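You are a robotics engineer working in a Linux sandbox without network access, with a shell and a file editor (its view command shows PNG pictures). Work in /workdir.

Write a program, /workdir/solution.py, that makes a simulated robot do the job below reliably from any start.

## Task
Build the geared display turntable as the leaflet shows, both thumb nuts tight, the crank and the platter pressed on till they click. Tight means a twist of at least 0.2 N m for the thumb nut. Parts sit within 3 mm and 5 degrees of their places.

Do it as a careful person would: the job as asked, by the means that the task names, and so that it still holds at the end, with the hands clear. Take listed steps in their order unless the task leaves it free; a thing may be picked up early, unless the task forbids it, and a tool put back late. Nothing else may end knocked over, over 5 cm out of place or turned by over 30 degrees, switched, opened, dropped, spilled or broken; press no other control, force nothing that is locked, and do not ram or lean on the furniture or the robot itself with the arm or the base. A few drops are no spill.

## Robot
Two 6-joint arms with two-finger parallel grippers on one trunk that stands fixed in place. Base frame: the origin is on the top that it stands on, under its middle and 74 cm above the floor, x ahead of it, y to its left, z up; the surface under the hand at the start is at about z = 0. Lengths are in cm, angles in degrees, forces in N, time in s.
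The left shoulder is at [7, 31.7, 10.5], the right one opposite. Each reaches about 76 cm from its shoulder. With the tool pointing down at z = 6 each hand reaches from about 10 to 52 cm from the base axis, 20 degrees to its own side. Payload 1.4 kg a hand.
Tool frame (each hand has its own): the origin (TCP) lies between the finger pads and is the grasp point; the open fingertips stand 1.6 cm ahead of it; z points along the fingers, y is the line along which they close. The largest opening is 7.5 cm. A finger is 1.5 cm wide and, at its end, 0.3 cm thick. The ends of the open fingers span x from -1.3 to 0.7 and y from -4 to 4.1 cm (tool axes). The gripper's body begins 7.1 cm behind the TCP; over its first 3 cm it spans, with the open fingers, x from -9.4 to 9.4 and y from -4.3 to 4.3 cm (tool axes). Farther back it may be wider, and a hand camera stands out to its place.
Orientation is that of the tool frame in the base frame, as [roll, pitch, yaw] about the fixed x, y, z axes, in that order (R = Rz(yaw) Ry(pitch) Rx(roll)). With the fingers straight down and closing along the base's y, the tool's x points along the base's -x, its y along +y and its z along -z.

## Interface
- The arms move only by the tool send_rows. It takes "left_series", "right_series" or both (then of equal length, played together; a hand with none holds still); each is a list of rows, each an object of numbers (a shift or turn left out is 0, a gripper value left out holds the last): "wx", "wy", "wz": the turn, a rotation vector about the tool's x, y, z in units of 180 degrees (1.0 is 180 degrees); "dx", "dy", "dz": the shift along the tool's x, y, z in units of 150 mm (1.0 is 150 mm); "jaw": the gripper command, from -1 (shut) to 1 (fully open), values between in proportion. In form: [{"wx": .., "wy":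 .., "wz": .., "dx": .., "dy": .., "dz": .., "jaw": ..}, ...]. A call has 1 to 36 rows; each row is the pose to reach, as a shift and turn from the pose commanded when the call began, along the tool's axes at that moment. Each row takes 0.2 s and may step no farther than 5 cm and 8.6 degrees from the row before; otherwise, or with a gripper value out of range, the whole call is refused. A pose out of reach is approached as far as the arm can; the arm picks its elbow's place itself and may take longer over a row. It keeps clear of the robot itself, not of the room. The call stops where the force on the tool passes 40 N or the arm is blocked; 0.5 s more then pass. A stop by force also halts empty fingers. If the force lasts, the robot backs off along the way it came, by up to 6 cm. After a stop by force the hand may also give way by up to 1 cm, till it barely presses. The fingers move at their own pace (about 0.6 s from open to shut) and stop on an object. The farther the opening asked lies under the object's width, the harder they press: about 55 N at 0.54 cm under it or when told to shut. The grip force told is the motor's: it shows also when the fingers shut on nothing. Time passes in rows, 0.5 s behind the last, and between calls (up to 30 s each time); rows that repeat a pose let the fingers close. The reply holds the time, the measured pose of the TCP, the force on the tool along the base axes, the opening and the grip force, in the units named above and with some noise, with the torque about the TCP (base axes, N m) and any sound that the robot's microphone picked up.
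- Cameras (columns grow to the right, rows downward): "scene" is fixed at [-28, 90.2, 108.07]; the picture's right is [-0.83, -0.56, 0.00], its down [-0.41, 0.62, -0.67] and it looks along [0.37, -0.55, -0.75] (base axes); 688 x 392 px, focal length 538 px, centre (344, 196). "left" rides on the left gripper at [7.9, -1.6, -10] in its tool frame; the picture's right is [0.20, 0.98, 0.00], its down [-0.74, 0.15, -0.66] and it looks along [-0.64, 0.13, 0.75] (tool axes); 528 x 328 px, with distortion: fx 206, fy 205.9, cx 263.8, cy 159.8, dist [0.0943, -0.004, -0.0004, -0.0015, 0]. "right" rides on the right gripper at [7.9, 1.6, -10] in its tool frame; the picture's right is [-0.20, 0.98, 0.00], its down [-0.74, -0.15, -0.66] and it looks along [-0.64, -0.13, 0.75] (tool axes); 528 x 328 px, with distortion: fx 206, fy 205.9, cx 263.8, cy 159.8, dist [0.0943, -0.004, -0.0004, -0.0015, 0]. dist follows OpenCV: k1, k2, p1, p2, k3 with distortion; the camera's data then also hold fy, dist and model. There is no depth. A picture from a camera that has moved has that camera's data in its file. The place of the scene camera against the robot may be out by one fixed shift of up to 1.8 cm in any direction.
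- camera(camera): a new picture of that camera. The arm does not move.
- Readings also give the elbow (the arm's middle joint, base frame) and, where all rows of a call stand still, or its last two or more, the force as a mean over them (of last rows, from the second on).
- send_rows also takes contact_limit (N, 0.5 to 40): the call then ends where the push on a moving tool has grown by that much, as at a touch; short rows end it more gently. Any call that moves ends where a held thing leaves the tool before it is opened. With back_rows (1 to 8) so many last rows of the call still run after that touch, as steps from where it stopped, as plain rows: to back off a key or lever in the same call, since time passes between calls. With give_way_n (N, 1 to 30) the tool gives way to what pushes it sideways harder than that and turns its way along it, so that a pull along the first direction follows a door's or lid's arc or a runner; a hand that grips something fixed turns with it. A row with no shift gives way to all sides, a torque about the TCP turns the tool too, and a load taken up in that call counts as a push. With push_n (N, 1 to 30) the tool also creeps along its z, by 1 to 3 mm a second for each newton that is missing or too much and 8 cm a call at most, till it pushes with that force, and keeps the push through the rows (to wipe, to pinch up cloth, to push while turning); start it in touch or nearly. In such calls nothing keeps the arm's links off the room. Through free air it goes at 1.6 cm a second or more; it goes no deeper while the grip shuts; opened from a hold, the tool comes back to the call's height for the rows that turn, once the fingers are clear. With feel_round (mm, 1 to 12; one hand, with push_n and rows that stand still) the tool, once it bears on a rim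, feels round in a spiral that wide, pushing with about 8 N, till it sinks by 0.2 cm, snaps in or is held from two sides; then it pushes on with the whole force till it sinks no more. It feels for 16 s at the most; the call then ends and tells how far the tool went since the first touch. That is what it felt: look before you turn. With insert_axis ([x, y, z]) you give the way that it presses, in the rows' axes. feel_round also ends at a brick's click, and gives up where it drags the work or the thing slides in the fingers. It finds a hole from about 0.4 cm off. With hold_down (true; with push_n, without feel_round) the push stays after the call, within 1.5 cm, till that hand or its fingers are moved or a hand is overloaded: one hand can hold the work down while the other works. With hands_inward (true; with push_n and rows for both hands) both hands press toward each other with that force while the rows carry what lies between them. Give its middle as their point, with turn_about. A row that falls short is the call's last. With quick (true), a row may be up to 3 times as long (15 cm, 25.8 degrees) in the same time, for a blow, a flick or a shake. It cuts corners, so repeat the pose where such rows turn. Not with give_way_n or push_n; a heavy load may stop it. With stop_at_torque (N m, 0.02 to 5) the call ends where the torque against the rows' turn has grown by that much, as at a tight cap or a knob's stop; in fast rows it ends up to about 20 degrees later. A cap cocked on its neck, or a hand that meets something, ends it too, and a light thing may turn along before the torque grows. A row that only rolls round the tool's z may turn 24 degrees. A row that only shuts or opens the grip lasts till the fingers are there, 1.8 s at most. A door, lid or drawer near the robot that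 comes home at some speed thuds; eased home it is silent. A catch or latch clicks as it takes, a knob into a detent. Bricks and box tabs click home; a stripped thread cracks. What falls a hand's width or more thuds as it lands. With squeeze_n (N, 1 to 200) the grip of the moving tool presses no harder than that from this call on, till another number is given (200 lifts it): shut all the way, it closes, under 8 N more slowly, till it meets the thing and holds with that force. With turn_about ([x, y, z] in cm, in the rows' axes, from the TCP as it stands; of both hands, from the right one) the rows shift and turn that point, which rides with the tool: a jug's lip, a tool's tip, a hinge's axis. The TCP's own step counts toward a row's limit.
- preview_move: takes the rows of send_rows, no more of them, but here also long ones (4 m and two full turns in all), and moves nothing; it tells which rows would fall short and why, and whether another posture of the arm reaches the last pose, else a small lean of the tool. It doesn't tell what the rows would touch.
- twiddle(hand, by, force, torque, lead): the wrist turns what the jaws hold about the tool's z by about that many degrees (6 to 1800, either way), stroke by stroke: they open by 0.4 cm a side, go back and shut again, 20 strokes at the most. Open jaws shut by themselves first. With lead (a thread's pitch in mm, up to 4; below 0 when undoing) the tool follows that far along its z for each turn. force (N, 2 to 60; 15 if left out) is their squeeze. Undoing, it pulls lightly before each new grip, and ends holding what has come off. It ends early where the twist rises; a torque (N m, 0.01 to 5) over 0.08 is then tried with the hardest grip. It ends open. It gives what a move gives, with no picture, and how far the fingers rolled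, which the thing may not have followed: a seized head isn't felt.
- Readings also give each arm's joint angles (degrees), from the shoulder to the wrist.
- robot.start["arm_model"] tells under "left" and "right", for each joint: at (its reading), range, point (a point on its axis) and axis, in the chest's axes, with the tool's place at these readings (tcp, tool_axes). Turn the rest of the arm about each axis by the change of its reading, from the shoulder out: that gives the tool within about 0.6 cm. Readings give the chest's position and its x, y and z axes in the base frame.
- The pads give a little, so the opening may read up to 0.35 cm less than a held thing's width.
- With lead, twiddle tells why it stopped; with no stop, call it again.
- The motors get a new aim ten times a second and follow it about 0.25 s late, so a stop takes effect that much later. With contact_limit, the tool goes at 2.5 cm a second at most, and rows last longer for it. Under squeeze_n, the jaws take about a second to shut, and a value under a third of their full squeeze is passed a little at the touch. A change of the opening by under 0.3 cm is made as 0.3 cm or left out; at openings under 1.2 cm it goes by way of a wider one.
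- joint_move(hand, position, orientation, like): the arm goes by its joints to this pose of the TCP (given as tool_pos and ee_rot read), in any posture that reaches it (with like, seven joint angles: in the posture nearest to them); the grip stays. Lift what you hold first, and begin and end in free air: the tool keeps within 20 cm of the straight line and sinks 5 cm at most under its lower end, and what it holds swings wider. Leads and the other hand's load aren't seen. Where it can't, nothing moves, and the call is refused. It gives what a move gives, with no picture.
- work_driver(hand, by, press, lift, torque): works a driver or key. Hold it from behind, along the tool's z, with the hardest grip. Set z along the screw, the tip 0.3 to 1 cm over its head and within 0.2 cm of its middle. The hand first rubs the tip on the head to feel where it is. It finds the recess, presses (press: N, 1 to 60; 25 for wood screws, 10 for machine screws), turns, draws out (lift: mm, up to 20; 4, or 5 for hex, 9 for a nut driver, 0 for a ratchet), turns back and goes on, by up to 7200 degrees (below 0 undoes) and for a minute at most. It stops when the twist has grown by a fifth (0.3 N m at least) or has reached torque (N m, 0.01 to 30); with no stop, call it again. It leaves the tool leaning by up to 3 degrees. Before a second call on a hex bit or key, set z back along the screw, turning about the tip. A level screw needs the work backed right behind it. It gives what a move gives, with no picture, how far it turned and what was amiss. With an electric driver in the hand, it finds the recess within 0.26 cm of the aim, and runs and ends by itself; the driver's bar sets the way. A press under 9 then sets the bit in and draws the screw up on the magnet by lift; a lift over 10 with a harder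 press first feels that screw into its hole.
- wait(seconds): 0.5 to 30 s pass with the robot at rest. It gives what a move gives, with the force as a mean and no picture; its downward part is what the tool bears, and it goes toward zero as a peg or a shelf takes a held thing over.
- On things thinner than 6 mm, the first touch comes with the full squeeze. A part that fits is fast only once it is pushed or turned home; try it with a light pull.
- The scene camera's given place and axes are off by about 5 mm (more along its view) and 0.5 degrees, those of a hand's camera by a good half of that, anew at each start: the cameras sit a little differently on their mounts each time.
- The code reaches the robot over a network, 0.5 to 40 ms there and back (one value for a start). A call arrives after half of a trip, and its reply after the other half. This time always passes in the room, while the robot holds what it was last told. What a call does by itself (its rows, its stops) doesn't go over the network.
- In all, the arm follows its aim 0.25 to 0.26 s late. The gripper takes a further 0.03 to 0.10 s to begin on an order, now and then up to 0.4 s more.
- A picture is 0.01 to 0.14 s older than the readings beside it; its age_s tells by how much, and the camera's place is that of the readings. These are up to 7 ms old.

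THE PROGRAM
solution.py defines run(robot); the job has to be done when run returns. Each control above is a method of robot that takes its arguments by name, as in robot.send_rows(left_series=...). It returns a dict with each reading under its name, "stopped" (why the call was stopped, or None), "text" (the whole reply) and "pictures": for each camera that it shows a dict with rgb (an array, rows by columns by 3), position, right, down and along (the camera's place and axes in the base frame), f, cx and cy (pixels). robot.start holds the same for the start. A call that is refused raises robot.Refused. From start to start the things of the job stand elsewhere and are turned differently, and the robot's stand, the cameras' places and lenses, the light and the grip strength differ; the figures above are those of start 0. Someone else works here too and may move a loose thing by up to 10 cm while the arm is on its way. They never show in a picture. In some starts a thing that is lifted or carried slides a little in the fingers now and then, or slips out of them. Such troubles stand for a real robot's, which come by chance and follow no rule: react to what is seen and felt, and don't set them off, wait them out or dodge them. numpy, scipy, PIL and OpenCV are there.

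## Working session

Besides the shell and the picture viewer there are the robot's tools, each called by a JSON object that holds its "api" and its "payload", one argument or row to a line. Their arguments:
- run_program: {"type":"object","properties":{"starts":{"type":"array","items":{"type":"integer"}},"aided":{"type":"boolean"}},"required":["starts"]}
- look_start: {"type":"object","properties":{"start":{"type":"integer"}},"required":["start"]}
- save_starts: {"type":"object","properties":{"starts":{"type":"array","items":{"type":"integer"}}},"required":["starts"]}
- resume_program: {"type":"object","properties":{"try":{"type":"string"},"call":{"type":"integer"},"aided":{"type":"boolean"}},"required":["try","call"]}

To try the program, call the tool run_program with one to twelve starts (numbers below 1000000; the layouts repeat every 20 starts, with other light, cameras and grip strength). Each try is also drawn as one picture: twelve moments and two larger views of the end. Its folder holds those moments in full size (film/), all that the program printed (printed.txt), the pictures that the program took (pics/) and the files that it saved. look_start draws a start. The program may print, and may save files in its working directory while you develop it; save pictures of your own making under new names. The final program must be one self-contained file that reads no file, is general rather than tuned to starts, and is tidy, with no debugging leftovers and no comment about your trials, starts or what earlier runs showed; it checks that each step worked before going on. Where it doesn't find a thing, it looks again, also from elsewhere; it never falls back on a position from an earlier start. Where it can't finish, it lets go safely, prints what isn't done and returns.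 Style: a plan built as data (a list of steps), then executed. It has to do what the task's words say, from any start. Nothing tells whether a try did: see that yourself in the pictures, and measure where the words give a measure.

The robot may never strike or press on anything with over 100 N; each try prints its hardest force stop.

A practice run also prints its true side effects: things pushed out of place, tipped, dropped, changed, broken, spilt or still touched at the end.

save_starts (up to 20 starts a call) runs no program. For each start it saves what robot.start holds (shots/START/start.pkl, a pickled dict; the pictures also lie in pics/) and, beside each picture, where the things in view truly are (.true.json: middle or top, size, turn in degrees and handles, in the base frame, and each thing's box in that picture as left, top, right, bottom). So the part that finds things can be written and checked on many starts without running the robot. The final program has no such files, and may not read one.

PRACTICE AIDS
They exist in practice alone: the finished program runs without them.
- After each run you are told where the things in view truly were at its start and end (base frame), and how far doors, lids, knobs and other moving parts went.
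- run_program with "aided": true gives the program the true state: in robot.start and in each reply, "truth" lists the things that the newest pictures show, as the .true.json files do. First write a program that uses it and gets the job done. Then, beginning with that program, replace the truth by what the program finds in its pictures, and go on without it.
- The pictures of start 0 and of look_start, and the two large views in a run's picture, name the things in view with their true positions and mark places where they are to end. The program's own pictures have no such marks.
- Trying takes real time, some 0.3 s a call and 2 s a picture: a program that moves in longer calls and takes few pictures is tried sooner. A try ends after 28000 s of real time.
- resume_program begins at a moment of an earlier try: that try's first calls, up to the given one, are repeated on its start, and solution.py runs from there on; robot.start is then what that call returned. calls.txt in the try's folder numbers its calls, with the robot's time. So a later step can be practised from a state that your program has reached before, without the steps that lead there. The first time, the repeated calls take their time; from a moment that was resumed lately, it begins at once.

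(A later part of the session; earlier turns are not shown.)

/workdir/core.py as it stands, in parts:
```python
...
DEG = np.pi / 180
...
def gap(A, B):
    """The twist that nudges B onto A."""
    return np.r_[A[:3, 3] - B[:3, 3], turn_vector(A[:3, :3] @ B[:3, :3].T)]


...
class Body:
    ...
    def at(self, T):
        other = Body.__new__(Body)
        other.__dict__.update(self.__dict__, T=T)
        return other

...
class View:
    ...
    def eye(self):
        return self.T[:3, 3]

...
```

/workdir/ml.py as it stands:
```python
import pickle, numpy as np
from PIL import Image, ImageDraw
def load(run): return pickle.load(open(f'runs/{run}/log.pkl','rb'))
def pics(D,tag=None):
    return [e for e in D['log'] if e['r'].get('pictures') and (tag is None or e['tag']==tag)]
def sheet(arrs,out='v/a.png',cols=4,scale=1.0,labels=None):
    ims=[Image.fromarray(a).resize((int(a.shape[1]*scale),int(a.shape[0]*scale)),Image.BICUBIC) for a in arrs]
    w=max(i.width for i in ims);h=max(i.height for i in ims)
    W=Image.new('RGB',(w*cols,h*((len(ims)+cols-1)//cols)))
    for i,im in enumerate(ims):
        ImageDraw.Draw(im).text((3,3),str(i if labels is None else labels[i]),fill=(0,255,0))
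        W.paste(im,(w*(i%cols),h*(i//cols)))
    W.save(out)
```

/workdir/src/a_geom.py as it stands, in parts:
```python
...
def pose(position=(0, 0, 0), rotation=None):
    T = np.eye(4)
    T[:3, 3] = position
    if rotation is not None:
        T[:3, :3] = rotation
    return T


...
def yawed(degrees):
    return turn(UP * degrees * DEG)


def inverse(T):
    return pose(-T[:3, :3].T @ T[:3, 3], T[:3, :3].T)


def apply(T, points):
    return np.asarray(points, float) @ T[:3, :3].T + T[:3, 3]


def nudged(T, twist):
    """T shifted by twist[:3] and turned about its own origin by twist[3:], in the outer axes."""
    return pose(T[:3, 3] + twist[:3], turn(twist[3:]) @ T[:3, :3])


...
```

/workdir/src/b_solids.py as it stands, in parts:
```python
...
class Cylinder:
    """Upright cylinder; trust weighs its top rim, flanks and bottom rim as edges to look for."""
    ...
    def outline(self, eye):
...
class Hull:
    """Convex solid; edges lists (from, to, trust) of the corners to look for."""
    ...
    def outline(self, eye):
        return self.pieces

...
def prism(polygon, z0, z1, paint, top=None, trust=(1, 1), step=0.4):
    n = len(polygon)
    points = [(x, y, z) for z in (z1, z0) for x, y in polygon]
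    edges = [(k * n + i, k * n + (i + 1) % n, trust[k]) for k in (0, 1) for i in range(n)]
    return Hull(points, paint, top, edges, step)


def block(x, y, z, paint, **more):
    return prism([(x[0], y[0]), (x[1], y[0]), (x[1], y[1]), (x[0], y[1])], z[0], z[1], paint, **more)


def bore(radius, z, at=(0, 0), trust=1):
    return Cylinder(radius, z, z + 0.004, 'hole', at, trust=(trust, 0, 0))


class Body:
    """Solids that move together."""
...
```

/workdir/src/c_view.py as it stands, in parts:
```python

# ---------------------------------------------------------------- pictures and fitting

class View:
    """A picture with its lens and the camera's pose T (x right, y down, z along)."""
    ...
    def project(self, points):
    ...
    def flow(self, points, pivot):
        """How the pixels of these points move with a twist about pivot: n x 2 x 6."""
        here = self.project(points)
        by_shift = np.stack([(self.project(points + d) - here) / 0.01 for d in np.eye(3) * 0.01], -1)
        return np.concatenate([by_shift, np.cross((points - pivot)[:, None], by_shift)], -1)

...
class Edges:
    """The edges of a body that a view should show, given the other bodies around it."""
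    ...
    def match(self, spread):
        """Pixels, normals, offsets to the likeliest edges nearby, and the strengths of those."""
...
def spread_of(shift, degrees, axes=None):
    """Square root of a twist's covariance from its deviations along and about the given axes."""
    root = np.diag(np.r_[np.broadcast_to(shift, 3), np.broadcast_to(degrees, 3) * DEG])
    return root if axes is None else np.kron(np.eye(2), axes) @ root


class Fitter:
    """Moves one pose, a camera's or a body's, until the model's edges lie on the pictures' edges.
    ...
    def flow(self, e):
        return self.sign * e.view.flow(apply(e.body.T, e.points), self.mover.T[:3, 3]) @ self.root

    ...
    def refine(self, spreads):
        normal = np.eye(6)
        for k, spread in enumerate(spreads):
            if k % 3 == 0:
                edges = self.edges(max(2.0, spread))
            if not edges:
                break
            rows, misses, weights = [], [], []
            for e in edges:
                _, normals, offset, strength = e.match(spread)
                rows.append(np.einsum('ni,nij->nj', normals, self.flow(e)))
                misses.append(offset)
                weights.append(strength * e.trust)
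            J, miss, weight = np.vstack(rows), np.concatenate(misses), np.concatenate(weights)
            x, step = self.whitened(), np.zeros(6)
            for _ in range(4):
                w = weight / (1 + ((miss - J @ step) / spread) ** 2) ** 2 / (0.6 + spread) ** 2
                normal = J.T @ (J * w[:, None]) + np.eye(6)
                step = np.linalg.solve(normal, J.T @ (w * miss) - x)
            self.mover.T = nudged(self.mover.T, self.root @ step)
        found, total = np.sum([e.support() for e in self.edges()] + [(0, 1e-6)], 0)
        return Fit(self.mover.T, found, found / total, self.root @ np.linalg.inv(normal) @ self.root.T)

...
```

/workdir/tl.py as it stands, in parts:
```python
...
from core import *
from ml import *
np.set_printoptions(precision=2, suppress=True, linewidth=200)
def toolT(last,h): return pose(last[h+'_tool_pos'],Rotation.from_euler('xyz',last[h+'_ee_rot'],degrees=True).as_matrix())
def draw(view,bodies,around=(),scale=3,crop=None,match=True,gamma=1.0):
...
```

```bash
cd /workdir; cat > cal.py <<'EOF'
from tl import *
def finger(s,p=None):
    p=p or dict(near=0.62,tipz=1.6,tipx=-0.8,tipy=0.2,kz=-1.0,kx=-2.9,ky=0.65,uz=-5.2,ux=-6.0,uy=2.4,ui=0.35)
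    def sec(z,x,y0,y1): return [(p['near'],s*y0,z),(p['near'],s*y1,z),(x,s*y1,z),(x,s*y0,z)]
    a=sec(p['tipz'],p['tipx'],0,p['tipy']); b=sec(p['kz'],p['kx'],0,p['ky']); c=sec(p['uz'],p['ux'],p['ui'],p['uy']); d=sec(-7.2,p['ux'],p['ui'],p['uy'])
    E=[(i,i+4,1) for i in range(4)]
    return [Hull(a+b,'finger',edges=E+[(i,(i+1)%4,1) for i in range(4)],step=0.15),Hull(b+c,'finger',edges=E,step=0.2),Hull(c+d,'finger')]
FING={s:Body(f'f{s}',finger(s)) for s in (-1,1)}
PALM=Body('palm',[block((-9.4,0.8),(-6,6),(-11,-6.3),'finger',trust=(0,0))])
def hand(T,w): return [FING[s].at(T@pose((0,s*w/2,0))) for s in (-1,1)]+[PALM.at(T)]
def mkview(e):
    h=e['h']; v=View(e['r']['pictures'][h]); v.e=e; v.h=h
    v.mount=inverse(toolT(e['last'],h))@v.told
    v.hands=hand(toolT(e['last'],h),e['last'][h+'_grip_width'])
    return v
def move(v,T):
    v.T=T; v.hands=hand(T@inverse(v.mount),v.e['last'][v.h+'_grip_width'])
BP=dict(L=10.8,W=4.8,t=0.6,rr=1.1,x1=-3.8,x2=0.0,x3=3.8,br=0.65,bz1=1.9,bz2=1.9,bz3=1.9,hr=0.36,s1=-8.8,s2=8.8,hexr=1.04,hexz=1.3,sr=0.3,sz=5.6)
def base(p):
    S=[block((-p['L'],p['L']),(-p['W'],p['W']),(0,p['t']),'flank',top='plate',trust=(1,0.4))]
    for k,c in ((1,'red'),(2,'yellow'),(3,'blue')):
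        x=p[f'x{k}']
        S+=[Cylinder(p['rr'],p['t'],p['t']+0.01,c,(x,0),trust=(1,0,0),count=(36,0)),Cylinder(p['br'],p['t'],p[f'bz{k}'],'brass',(x,0),trust=(1,1,0.5),count=(20,6)),bore(p['hr'],p[f'bz{k}'],(x,0),0.3)]
    for k in (1,2):
        x=p[f's{k}']; a=np.arange(6)*np.pi/3
        S+=[prism(np.c_[x+p['hexr']*np.cos(a),p['hexr']*np.sin(a)],p['t'],p['hexz'],'steel',top='bright',trust=(0.5,0),step=0.25),Cylinder(p['sr'],p['hexz'],p['sz'],'steel',(x,0),trust=(0.7,0.7,0),count=(16,24))]
    return S
def shapefit(items,make,p,free,movers,iters=6,prior=0.1,spreads=(1.5,1,0.8,0.7,0.6,0.6,0.5,0.5),bias=True):
    """items: (view, body, around, mover); joint Gauss-Newton over shape numbers and the poses of movers {id:(obj,sign,root)}"""
    p=dict(p); keys=list(movers); p0=dict(p); means={k:movers[k][0].T.copy() for k in keys}
    for it in range(iters):
        sp=spreads[min(it,len(spreads)-1)]
        n=len(free)+6*len(keys); H=np.zeros((n,n)); g=np.zeros(n)
        shapes=[Body('m',make(p))]+[Body('m',make({**p,k:p[k]+0.002})) for k in free]
        res=[]
        for v,b,around,mk in items:
            b.solids=shapes[0].solids; b.middle=shapes[0].middle; b.reach=shapes[0].reach
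            e=Edges(v,b,around+v.hands)
            if not len(e): continue
            px,nn,off,st=e.match(sp)
            J=np.zeros((len(e),n))
            for i,s in enumerate(shapes[1:]):
                q=s.at(b.T).outline(v.eye)[0]
                if len(q)!=len(b.outline(v.eye)[0]): continue
                J[:,i]=((v.project(apply(b.T,q[e.index]))-px)*nn).sum(1)/0.002
            if mk is not None:
                o,sg,root=movers[mk]; i=len(free)+6*keys.index(mk)
                J[:,i:i+6]=np.einsum('ni,nij->nj',nn,sg*v.flow(apply(b.T,e.points),o.T[:3,3])@root)
            w=st*e.trust/(1+(off/sp)**2)**2
            H+=J.T@(J*w[:,None]); g+=J.T@(w*off); res.append(off[(st>0.4)])
        for i,k in enumerate(free): H[i,i]+=1/prior**2; g[i]-=(p[k]-p0[k])/prior**2
        for j,k in enumerate(keys):
            i=len(free)+6*j; o,sg,root=movers[k]; H[i:i+6,i:i+6]+=np.eye(6); g[i:i+6]-=np.linalg.solve(root,gap(o.T,means[k]))
        d=np.linalg.solve(H,g)
        for i,k in enumerate(free): p[k]+=d[i]
        for j,k in enumerate(keys):
            o,sg,root=movers[k]; i=len(free)+6*j; T=nudged(o.T,root@d[i:i+6])
            if sg<0: move(o,T)
            else: o.T=T
    sd=np.sqrt(np.diag(np.linalg.inv(H)))
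    print('median |off|',np.median(abs(np.concatenate(res))).round(3),' '.join(f'{k}={p[k]:.3f}({sd[i]:.3f})' for i,k in enumerate(free)))
    return p
EOF
cat > t1.py <<'EOF'
from cal import *
allv={}
for run in ('005_start1','005_start3'):
    D=load(run); T={t['name']:t for t in D['start']['truth']}; t=T['turntable base']
    B=Body('base',base(BP),pose(t['centre'][:2]+[0],yawed(t['yaw'])))
    V=[mkview(e) for e in pics(D,'base')]
    for v in V:
        t0=time.time()
        f=Fitter([v],[],spread_of(0.8,3),marks=[B]).run(4); move(v,f.T); v.fit=f
        g=gap(v.T,v.told); print(v.h,round(f.found),round(f.share,2),g[:3],g[3:]/DEG,round(time.time()-t0,2))
    allv[run]=(V,B)
pickle.dump(allv,open('v/base_views.pkl','wb'))
V,B=allv['005_start3']
sheet([draw(v,[B],scale=1,crop=(0,0,528,230)) for v in V],cols=4,scale=0.9)
EOF
python3 t1.py
```

```text
left 244 0.55 [ 1.06  0.56 -0.43] [1.53 2.72 3.11] 2.27
left 212 0.68 [ 1.44  0.84 -0.24] [0.64 3.14 2.53] 1.87
left 226 0.68 [ 1.86  0.22 -0.48] [2.04 3.63 4.01] 2.23
left 237 0.69 [ 1.51  0.27 -0.51] [1.7  2.44 3.88] 1.24
left 235 0.69 [ 0.99  1.01 -0.59] [0.09 2.24 2.02] 1.37
left 241 0.57 [ 0.87  0.83 -1.09] [0.52 2.11 1.26] 1.24
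left 244 0.55 [ 0.82  0.96 -0.97] [0.55 2.66 1.24] 0.95
left 236 0.52 [ 0.38  1.03 -1.28] [0.21 2.34 1.58] 0.88
left 272 0.64 [-0.29  1.8  -1.65] [-0.79  0.53  3.58] 1.39
left 219 0.59 [ 0.36  1.64 -0.89] [0.58 1.   2.97] 1.14
left 253 0.57 [ 0.07  1.08 -1.48] [-0.03 -0.08  3.29] 1.28
left 306 0.66 [ 0.62  0.94 -1.48] [0.07 1.22 2.68] 1.42
right 203 0.65 [ 1.02 -0.26  0.07] [0.33 3.13 1.18] 1.18
right 257 0.6 [ 1.14 -0.59 -1.03] [1.73 2.44 0.51] 0.95
right 232 0.54 [ 1.24 -0.72 -1.33] [1.99 2.58 0.95] 0.7
right 261 0.59 [ 0.45 -0.43 -1.58] [2.77 1.25 0.06] 0.74
right 244 0.58 [ 1.03 -0.23 -0.94] [1.38 1.79 2.1 ] 0.78
right 222 0.64 [ 0.85 -0.73 -0.28] [0.69 2.23 1.93] 0.61
right 279 0.69 [ 0.9  -0.63 -0.52] [0.63 1.61 2.1 ] 0.6
right 229 0.67 [ 0.23  0.06 -0.06] [-1.12  1.74  0.21] 0.64
right 247 0.64 [ 0.45  0.56 -1.21] [-2.25  0.56  0.03] 0.82
right 230 0.68 [ 0.38  0.97 -0.98] [-2.24  0.17 -0.2 ] 0.79
right 231 0.66 [1.02 0.58 0.  ] [-1.05  2.5  -0.81] 0.91
right 286 0.7 [ 1.08 -0.15  0.3 ] [-0.34  2.8   0.7 ] 0.67
left 235 0.63 [ 0.2  -0.93 -0.24] [ 3.18 -2.25 -2.99] 0.71
left 225 0.53 [-0.11 -0.14 -0.24] [ 2.61 -1.05 -3.73] 0.73
left 224 0.52 [-0.53  0.04 -0.12] [ 1.53 -0.01 -4.35] 0.75
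left 264 0.61 [-1.04  0.41 -1.79] [ 2.13 -3.75 -3.85] 0.67
left 236 0.57 [-0.04  0.   -1.24] [ 3.45 -3.33 -2.28] 0.79
left 237 0.64 [ 0.24 -0.33 -0.58] [ 3.12 -4.28 -2.31] 0.51
left 232 0.55 [ 0.31 -0.21 -0.52] [ 3.21 -4.22 -1.13] 0.62
left 219 0.67 [ 0.92 -0.6   0.11] [ 1.87 -3.38 -3.27] 0.59
left 237 0.68 [ 1.39 -1.51 -0.72] [-0.01  0.15 -3.72] 0.75
left 193 0.58 [ 0.75 -1.47  0.09] [ 0.73 -1.6  -4.03] 0.63
left 229 0.72 [ 0.75 -1.47  0.15] [ 2.79 -1.82 -4.15] 0.77
left 286 0.71 [-0.15 -0.82 -0.67] [ 2.59 -3.52 -3.36] 0.72
left 247 0.67 [ 0.71 -1.51  0.23] [ 1.72 -1.84 -3.97] 0.69
left 287 0.6 [-1.45 -0.2  -1.63] [ 2.15 -3.95 -4.  ] 0.69
right 215 0.59 [-0.18 -0.3  -0.61] [2.17 0.02 1.19] 0.84
right 218 0.65 [ 0.01  0.94 -0.51] [-1.9   0.44  1.16] 0.81
right 242 0.68 [ 0.42  0.71 -1.22] [-0.25  2.43  1.11] 0.68
right 248 0.64 [ 0.27  0.45 -1.62] [1.3  2.35 0.54] 0.73
right 225 0.68 [0.17 0.48 0.14] [-1.54 -0.59  1.76] 0.58
right 229 0.62 [-0.39 -0.2  -0.75] [ 0.85 -2.44  1.16] 0.53
right 290 0.69 [-0.73  0.35 -0.33] [-0.78 -2.75 -0.82] 0.48
right 264 0.63 [-0.45 -0.24 -1.47] [ 0.61 -3.11  0.67] 0.6
right 262 0.61 [-1.12 -0.89 -1.21] [ 1.81 -2.42  2.21] 0.56
right 234 0.54 [-0.35 -0.51 -0.06] [ 2.28 -0.41  1.07] 0.54
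right 223 0.53 [-0.02 -0.69 -0.46] [ 2.71 -0.17  1.35] 0.67
right 269 0.62 [-0.13 -0.48 -0.37] [ 2.03 -0.06  1.17] 0.57
```

View /workdir/v/a.png

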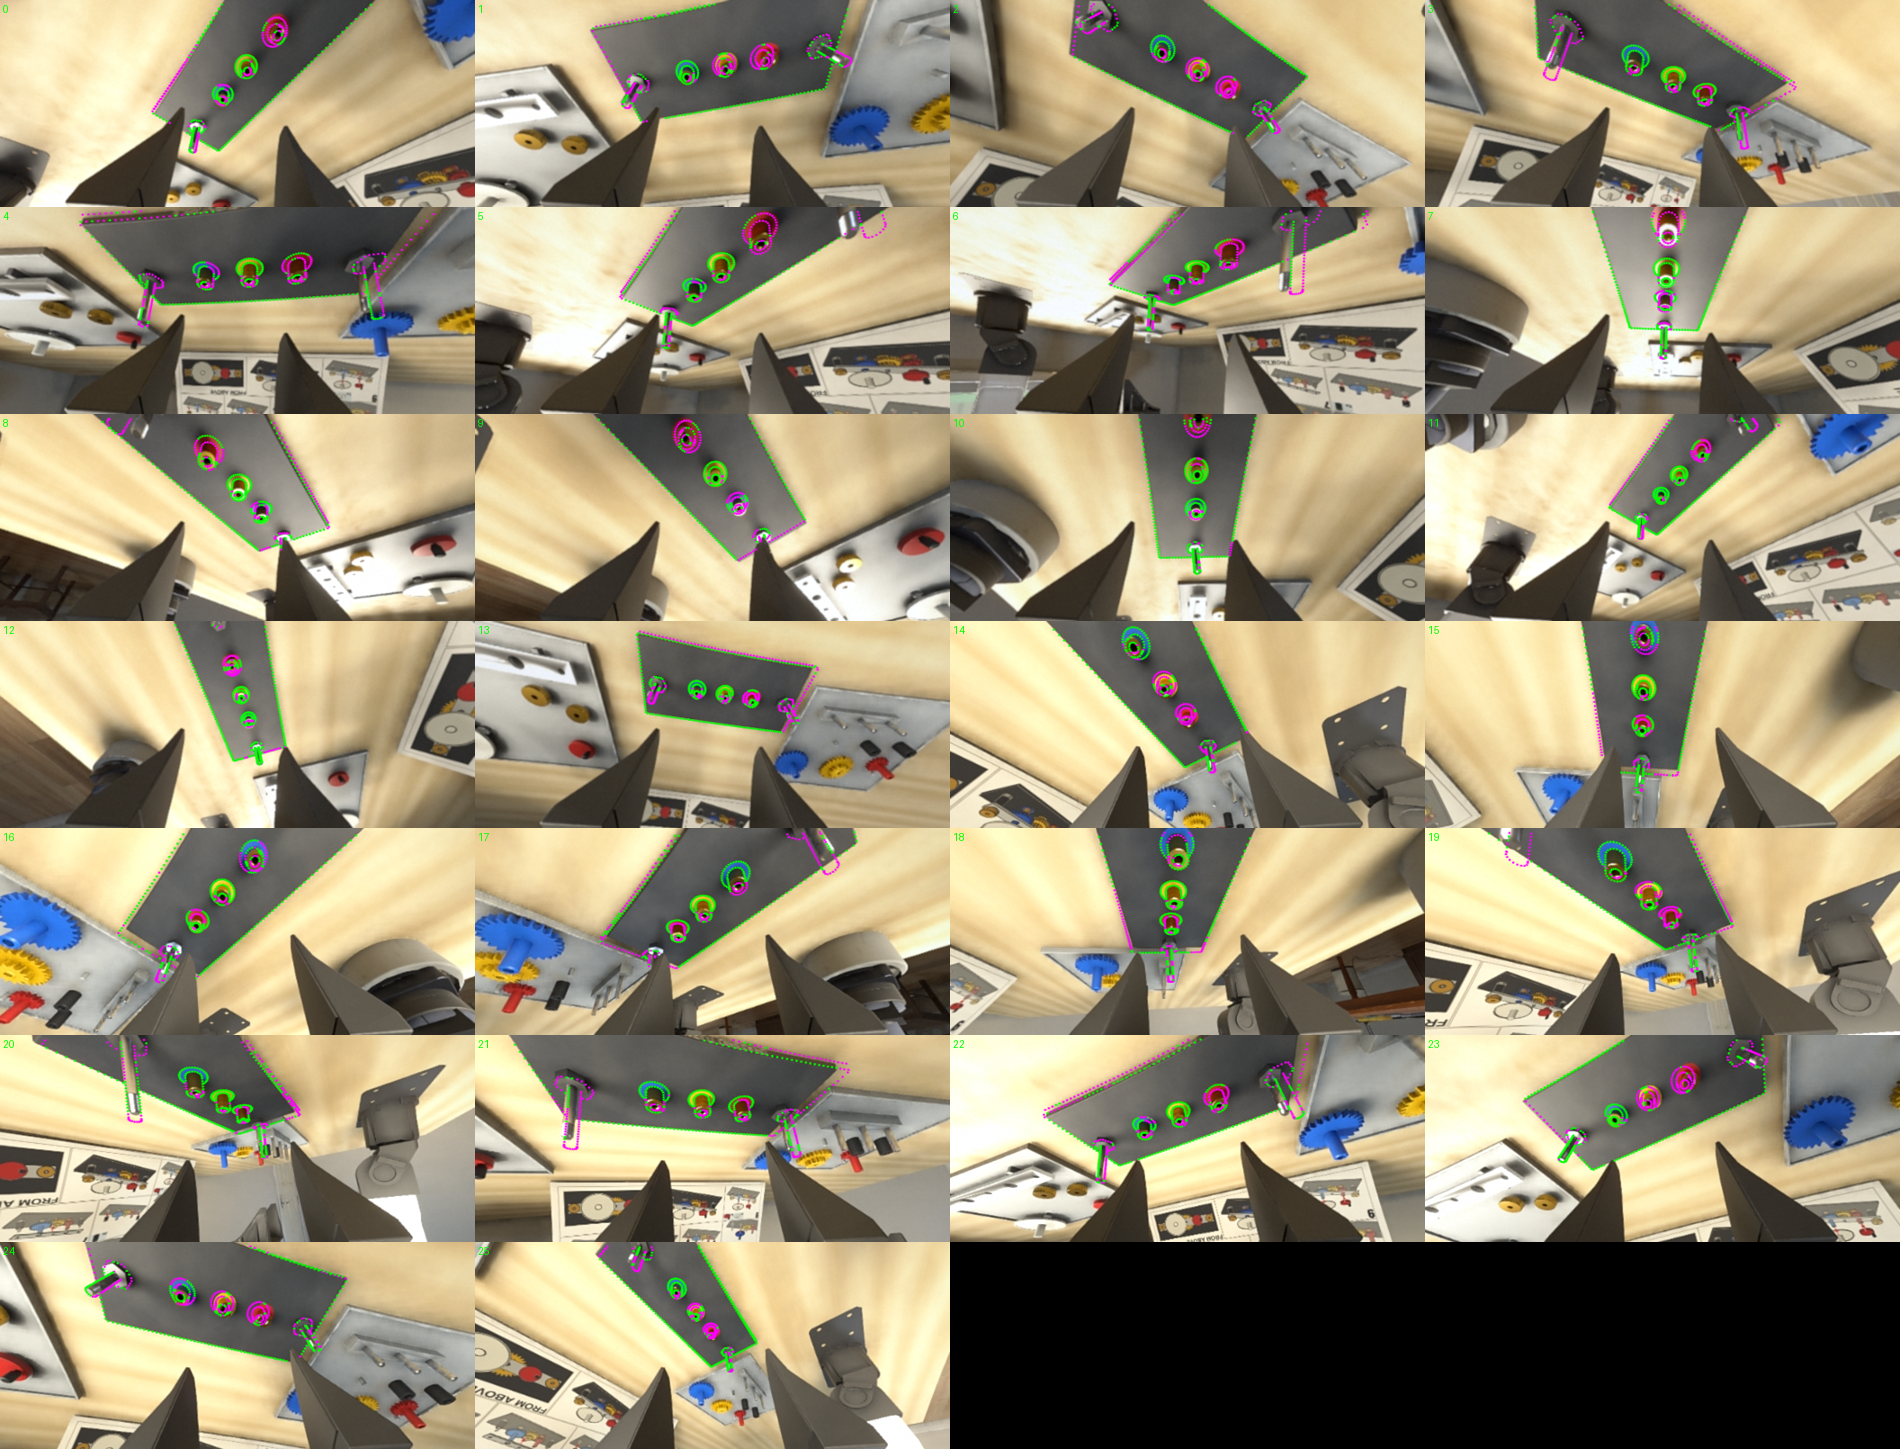

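```bash
cd /workdir; cat > t2.py <<'EOF'
from cal import *
allv=pickle.load(open('v/base_views.pkl','rb'))
p=dict(BP); p.update(x1=-3.6,x3=3.6)
free=[k for k in p if k not in ('L',)]
for rnd in range(3):
    items=[];movers={}
    for run,(V,B) in allv.items():
        for v in V:
            items.append((v,B,[],id(v))); movers[id(v)]=(v,-1,spread_of(0.8,3))
    p=shapefit(items,base,p,free,movers,iters=8,spreads=(3,2.5,2,1.5,1,0.8,0.6,0.6) if rnd==0 else (1.5,1,0.8,0.6))
    for run,(V,B) in allv.items():
        for v in V:
            f=Fitter([v],[],spread_of(0.4,1.5),marks=[B]).run(2); move(v,f.T); v.fit=f; v.slopes={}
    print([round(v.fit.share,2) for r in allv.values() for v in r[0]])
pickle.dump(allv,open('v/base_views2.pkl','wb'))
V,B=allv['005_start3']
sheet([draw(V[k],[B],scale=2.4,crop=(60,0,460,190)) for k in (3,4,21,22,16,6)],cols=2)
EOF
time python3 t2.py
```

```text
median |off| 0.285 W=4.736(0.005) t=0.583(0.016) rr=1.107(0.002) x1=-4.193(0.014) x2=-0.241(0.012) x3=3.710(0.010) br=0.672(0.002) bz1=1.841(0.018) bz2=1.829(0.018) bz3=1.844(0.018) hr=0.292(0.006) s1=-8.998(0.017) s2=8.884(0.010) hexr=0.923(0.010) hexz=1.312(0.020) sr=0.241(0.003) sz=5.566(0.026)
[np.float64(0.78), np.float64(0.88), np.float64(0.87), np.float64(0.88), np.float64(0.84), np.float64(0.68), np.float64(0.66), np.float64(0.6), np.float64(0.69), np.float64(0.76), np.float64(0.73), np.float64(0.68), np.float64(0.9), np.float64(0.75), np.float64(0.69), np.float64(0.68), np.float64(0.7), np.float64(0.83), np.float64(0.75), np.float64(0.84), np.float64(0.68), np.float64(0.86), np.float64(0.83), np.float64(0.84), np.float64(0.89), np.float64(0.71), np.float64(0.71), np.float64(0.7), np.float64(0.67), np.float64(0.74), np.float64(0.63), np.float64(0.75), np.float64(0.76), np.float64(0.86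), np.float64(0.87), np.float64(0.84), np.float64(0.84), np.float64(0.73), np.float64(0.75), np.float64(0.8), np.float64(0.8), np.float64(0.7), np.float64(0.83), np.float64(0.77), np.float64(0.74), np.float64(0.65), np.float64(0.71), np.float64(0.78), np.float64(0.7), np.float64(0.74)]
median |off| 0.23 W=4.735(0.005) t=0.634(0.015) rr=1.111(0.002) x1=-4.251(0.014) x2=-0.286(0.012) x3=3.677(0.010) br=0.673(0.002) bz1=1.900(0.017) bz2=1.888(0.017) bz3=1.898(0.017) hr=0.311(0.006) s1=-9.100(0.017) s2=8.899(0.010) hexr=0.934(0.010) hexz=1.355(0.019) sr=0.254(0.003) sz=5.671(0.024)
[np.float64(0.78), np.float64(0.88), np.float64(0.87), np.float64(0.88), np.float64(0.83), np.float64(0.7), np.float64(0.67), np.float64(0.62), np.float64(0.7), np.float64(0.75), np.float64(0.7), np.float64(0.66), np.float64(0.9), np.float64(0.76), np.float64(0.7), np.float64(0.68), np.float64(0.7), np.float64(0.82), np.float64(0.75), np.float64(0.84), np.float64(0.68), np.float64(0.85), np.float64(0.83), np.float64(0.84), np.float64(0.89), np.float64(0.74), np.float64(0.72), np.float64(0.68), np.float64(0.69), np.float64(0.74), np.float64(0.63), np.float64(0.76), np.float64(0.76), np.float64(0.87), np.float64(0.87), np.float64(0.82), np.float64(0.83), np.float64(0.72), np.float64(0.74), np.float64(0.81), np.float64(0.8), np.float64(0.69), np.float64(0.85), np.float64(0.76), np.float64(0.74), np.float64(0.65), np.float64(0.71), np.float64(0.79), np.float64(0.72), np.float64(0.74)]
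median |off| 0.223 W=4.774(0.006) t=0.653(0.015) rr=1.121(0.002) x1=-4.379(0.017) x2=-0.379(0.013) x3=3.617(0.011) br=0.678(0.002) bz1=1.933(0.017) bz2=1.921(0.017) bz3=1.930(0.017) hr=0.318(0.006) s1=-9.280(0.022) s2=8.902(0.010) hexr=0.941(0.010) hexz=1.372(0.019) sr=0.264(0.003) sz=5.750(0.024)
[np.float64(0.78), np.float64(0.87), np.float64(0.87), np.float64(0.88), np.float64(0.83), np.float64(0.7), np.float64(0.69), np.float64(0.63), np.float64(0.71), np.float64(0.76), np.float64(0.69), np.float64(0.7), np.float64(0.9), np.float64(0.77), np.float64(0.69), np.float64(0.68), np.float64(0.7), np.float64(0.82), np.float64(0.76), np.float64(0.84), np.float64(0.68), np.float64(0.85), np.float64(0.83), np.float64(0.84), np.float64(0.89), np.float64(0.76), np.float64(0.75), np.float64(0.7), np.float64(0.7), np.float64(0.73), np.float64(0.63), np.float64(0.76), np.float64(0.76), np.float64(0.87), np.float64(0.87), np.float64(0.83), np.float64(0.83), np.float64(0.75), np.float64(0.77), np.float64(0.84), np.float64(0.82), np.float64(0.69), np.float64(0.85), np.float64(0.75), np.float64(0.75), np.float64(0.67), np.float64(0.69), np.float64(0.79), np.float64(0.72), np.float64(0.75)]
real	2m35.205s
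user	4m33.777s
sys	0m6.871s
```

View /workdir/v/a.png

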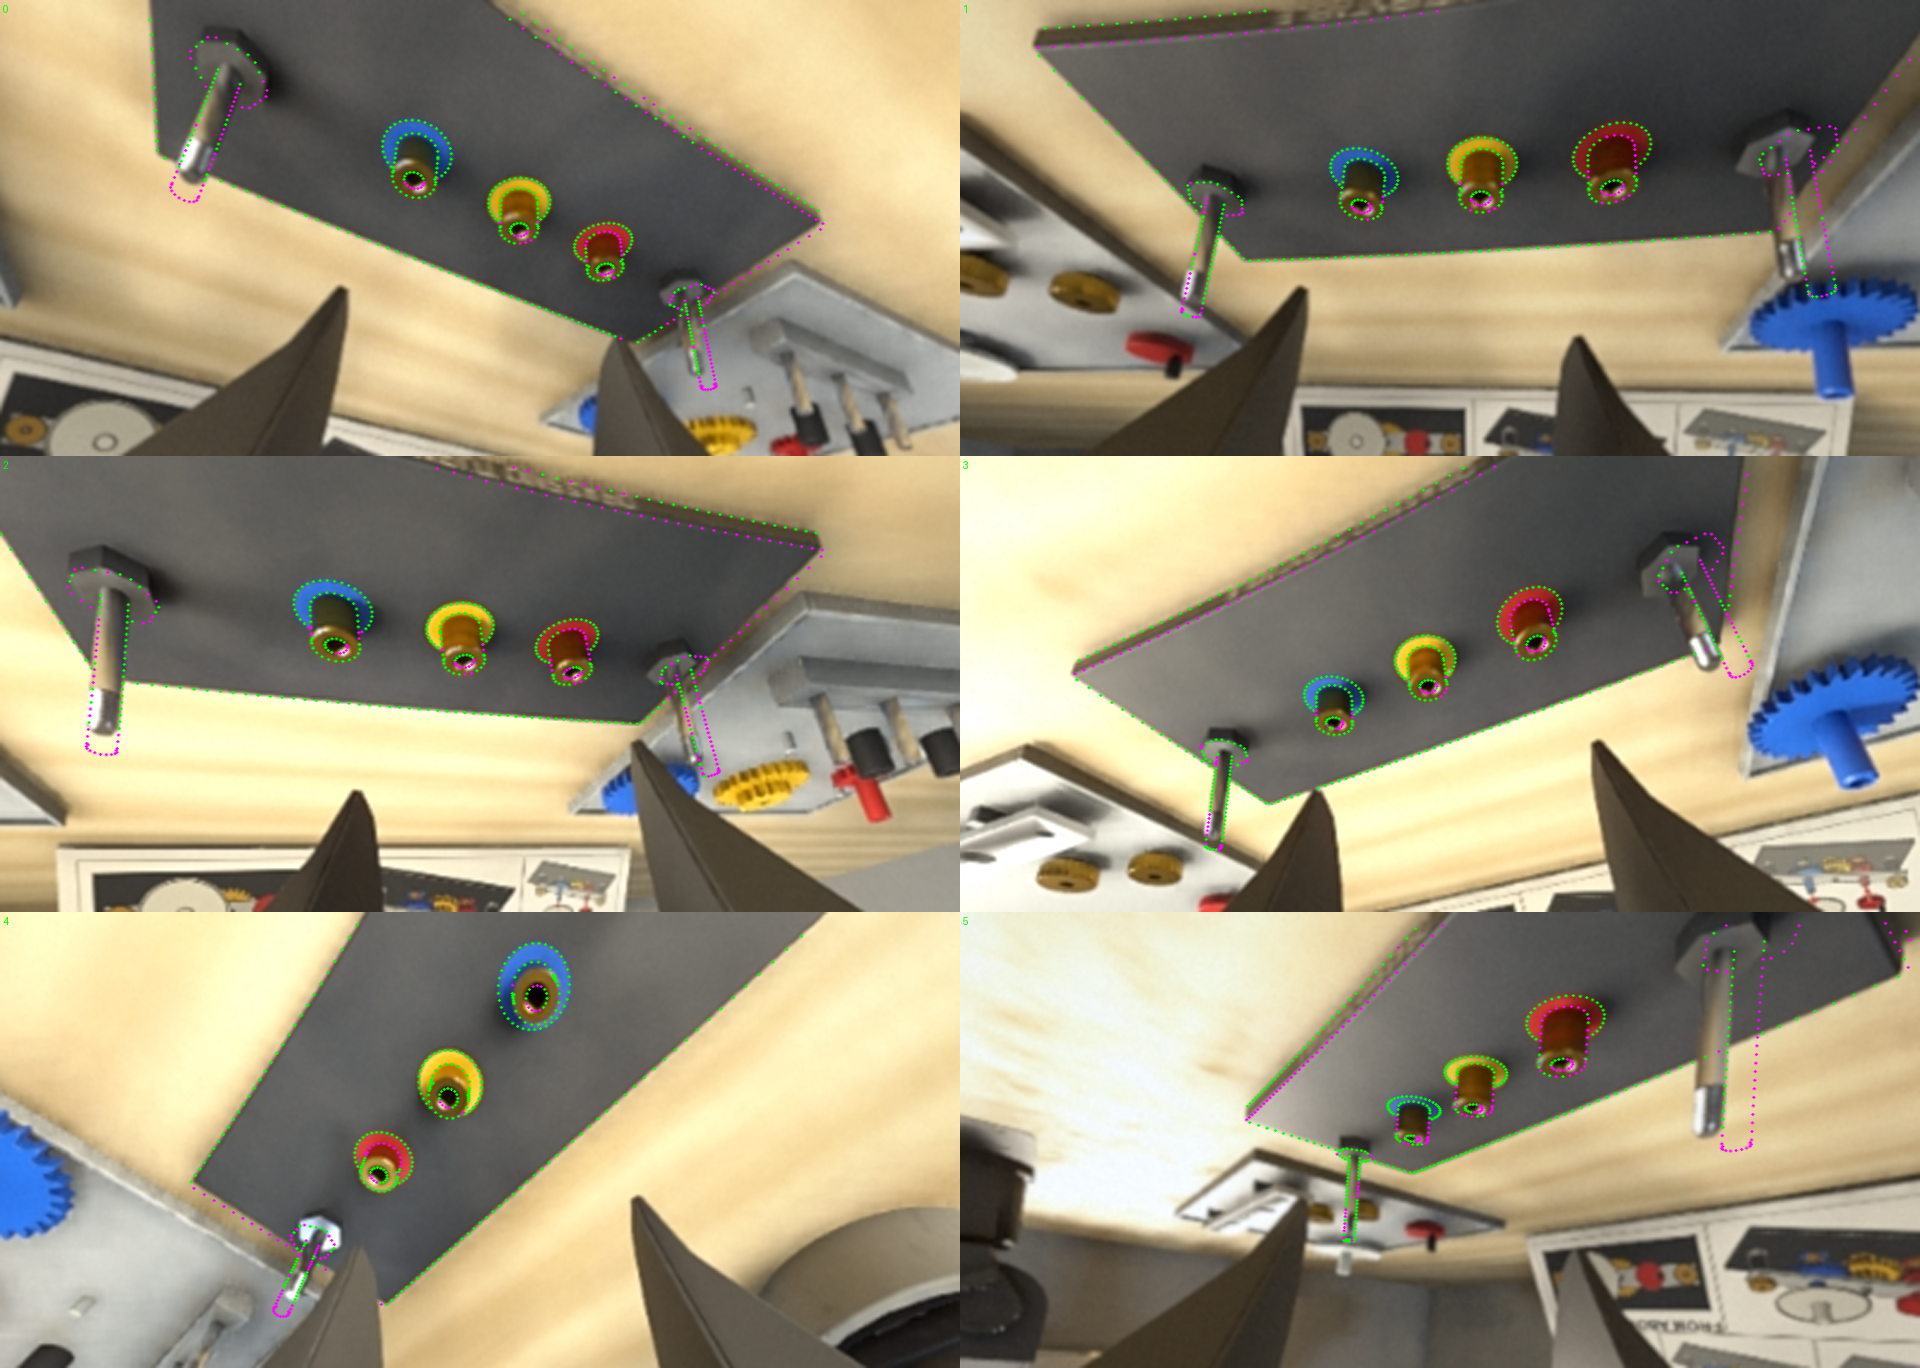

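```bash
cd /workdir; sed -i '1i import os\nos.environ["OPENBLAS_NUM_THREADS"]="1"' tl.py; sed -i 's/^from ml import \*/from ml import *\ncv2.setNumThreads(1)/' tl.py; cat > t2.py <<'EOF'
from cal import *
allv=pickle.load(open('v/base_views2.pkl','rb'))
p=dict(L=10.8,W=4.8,t=0.6,rr=1.12,x1=-4.35,x2=-0.35,x3=3.65,br=0.68,bz1=1.9,bz2=1.9,bz3=1.9,hr=0.32,s1=-8.8,s2=8.9,hexr=0.94,hexz=1.3,sr=0.3,sz=5.3)
free=[k for k in p if k not in ('W',)]
for rnd in range(3):
    items=[];movers={}
    for run,(V,B) in allv.items():
        for v in V:
            items.append((v,B,[],id(v))); movers[id(v)]=(v,-1,spread_of(0.8,3))
    p=shapefit(items,base,p,free,movers,iters=5,prior=0.3,spreads=(3,2,1.5,1,0.8,0.6,0.6) if rnd==0 else (1,0.8,0.6))
    print([round(float(Fitter([v],[],spread_of(0.4,1.5),marks=[B]).refine([0.7]).share),2) for V,B in allv.values() for v in V])
pickle.dump(allv,open('v/base_views3.pkl','wb'))
V,B=allv['005_start3']
sheet([draw(V[k],[B],scale=2.4,crop=(60,0,460,190)) for k in (3,4,21,22,16,6)],cols=2)
EOF
time python3 t2.py
```

```text
median |off| 0.263 L=10.783(0.008) t=0.577(0.015) rr=1.123(0.002) x1=-4.485(0.008) x2=-0.469(0.008) x3=3.545(0.008) br=0.683(0.002) bz1=1.854(0.018) bz2=1.843(0.018) bz3=1.855(0.017) hr=0.291(0.005) s1=-8.825(0.009) s2=8.856(0.009) hexr=0.940(0.008) hexz=1.282(0.018) sr=0.273(0.002) sz=5.186(0.019)
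[0.87, 0.9, 0.9, 0.89, 0.85, 0.77, 0.72, 0.72, 0.78, 0.89, 0.83, 0.77, 0.9, 0.85, 0.82, 0.79, 0.79, 0.84, 0.79, 0.84, 0.73, 0.86, 0.85, 0.85, 0.91, 0.84, 0.82, 0.8, 0.76, 0.77, 0.67, 0.77, 0.76, 0.87, 0.89, 0.87, 0.84, 0.8, 0.85, 0.88, 0.9, 0.73, 0.86, 0.82, 0.83, 0.8, 0.79, 0.87, 0.82, 0.81]
median |off| 0.227 L=10.796(0.008) t=0.645(0.015) rr=1.125(0.002) x1=-4.496(0.008) x2=-0.475(0.008) x3=3.546(0.008) br=0.682(0.002) bz1=1.938(0.018) bz2=1.925(0.018) bz3=1.935(0.018) hr=0.310(0.006) s1=-8.836(0.010) s2=8.874(0.010) hexr=0.967(0.008) hexz=1.352(0.019) sr=0.279(0.002) sz=5.251(0.019)
[0.87, 0.89, 0.89, 0.88, 0.84, 0.78, 0.74, 0.74, 0.77, 0.88, 0.82, 0.77, 0.9, 0.86, 0.81, 0.8, 0.79, 0.84, 0.8, 0.85, 0.74, 0.86, 0.85, 0.85, 0.92, 0.84, 0.82, 0.8, 0.76, 0.75, 0.66, 0.77, 0.77, 0.86, 0.89, 0.86, 0.84, 0.79, 0.85, 0.89, 0.9, 0.73, 0.87, 0.81, 0.82, 0.79, 0.78, 0.87, 0.82, 0.8]
median |off| 0.216 L=10.799(0.008) t=0.668(0.015) rr=1.126(0.002) x1=-4.500(0.008) x2=-0.478(0.008) x3=3.546(0.008) br=0.682(0.002) bz1=1.963(0.017) bz2=1.951(0.017) bz3=1.959(0.017) hr=0.320(0.006) s1=-8.835(0.010) s2=8.882(0.010) hexr=0.977(0.008) hexz=1.371(0.018) sr=0.280(0.002) sz=5.265(0.019)
[0.87, 0.89, 0.89, 0.88, 0.84, 0.78, 0.75, 0.74, 0.77, 0.88, 0.82, 0.77, 0.9, 0.86, 0.81, 0.8, 0.78, 0.84, 0.79, 0.84, 0.75, 0.86, 0.84, 0.85, 0.91, 0.83, 0.82, 0.79, 0.76, 0.75, 0.66, 0.77, 0.77, 0.86, 0.89, 0.86, 0.84, 0.79, 0.85, 0.89, 0.89, 0.73, 0.87, 0.81, 0.82, 0.78, 0.77, 0.87, 0.81, 0.8]
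real	1m19.548s
user	1m10.521s
sys	0m8.947s
```

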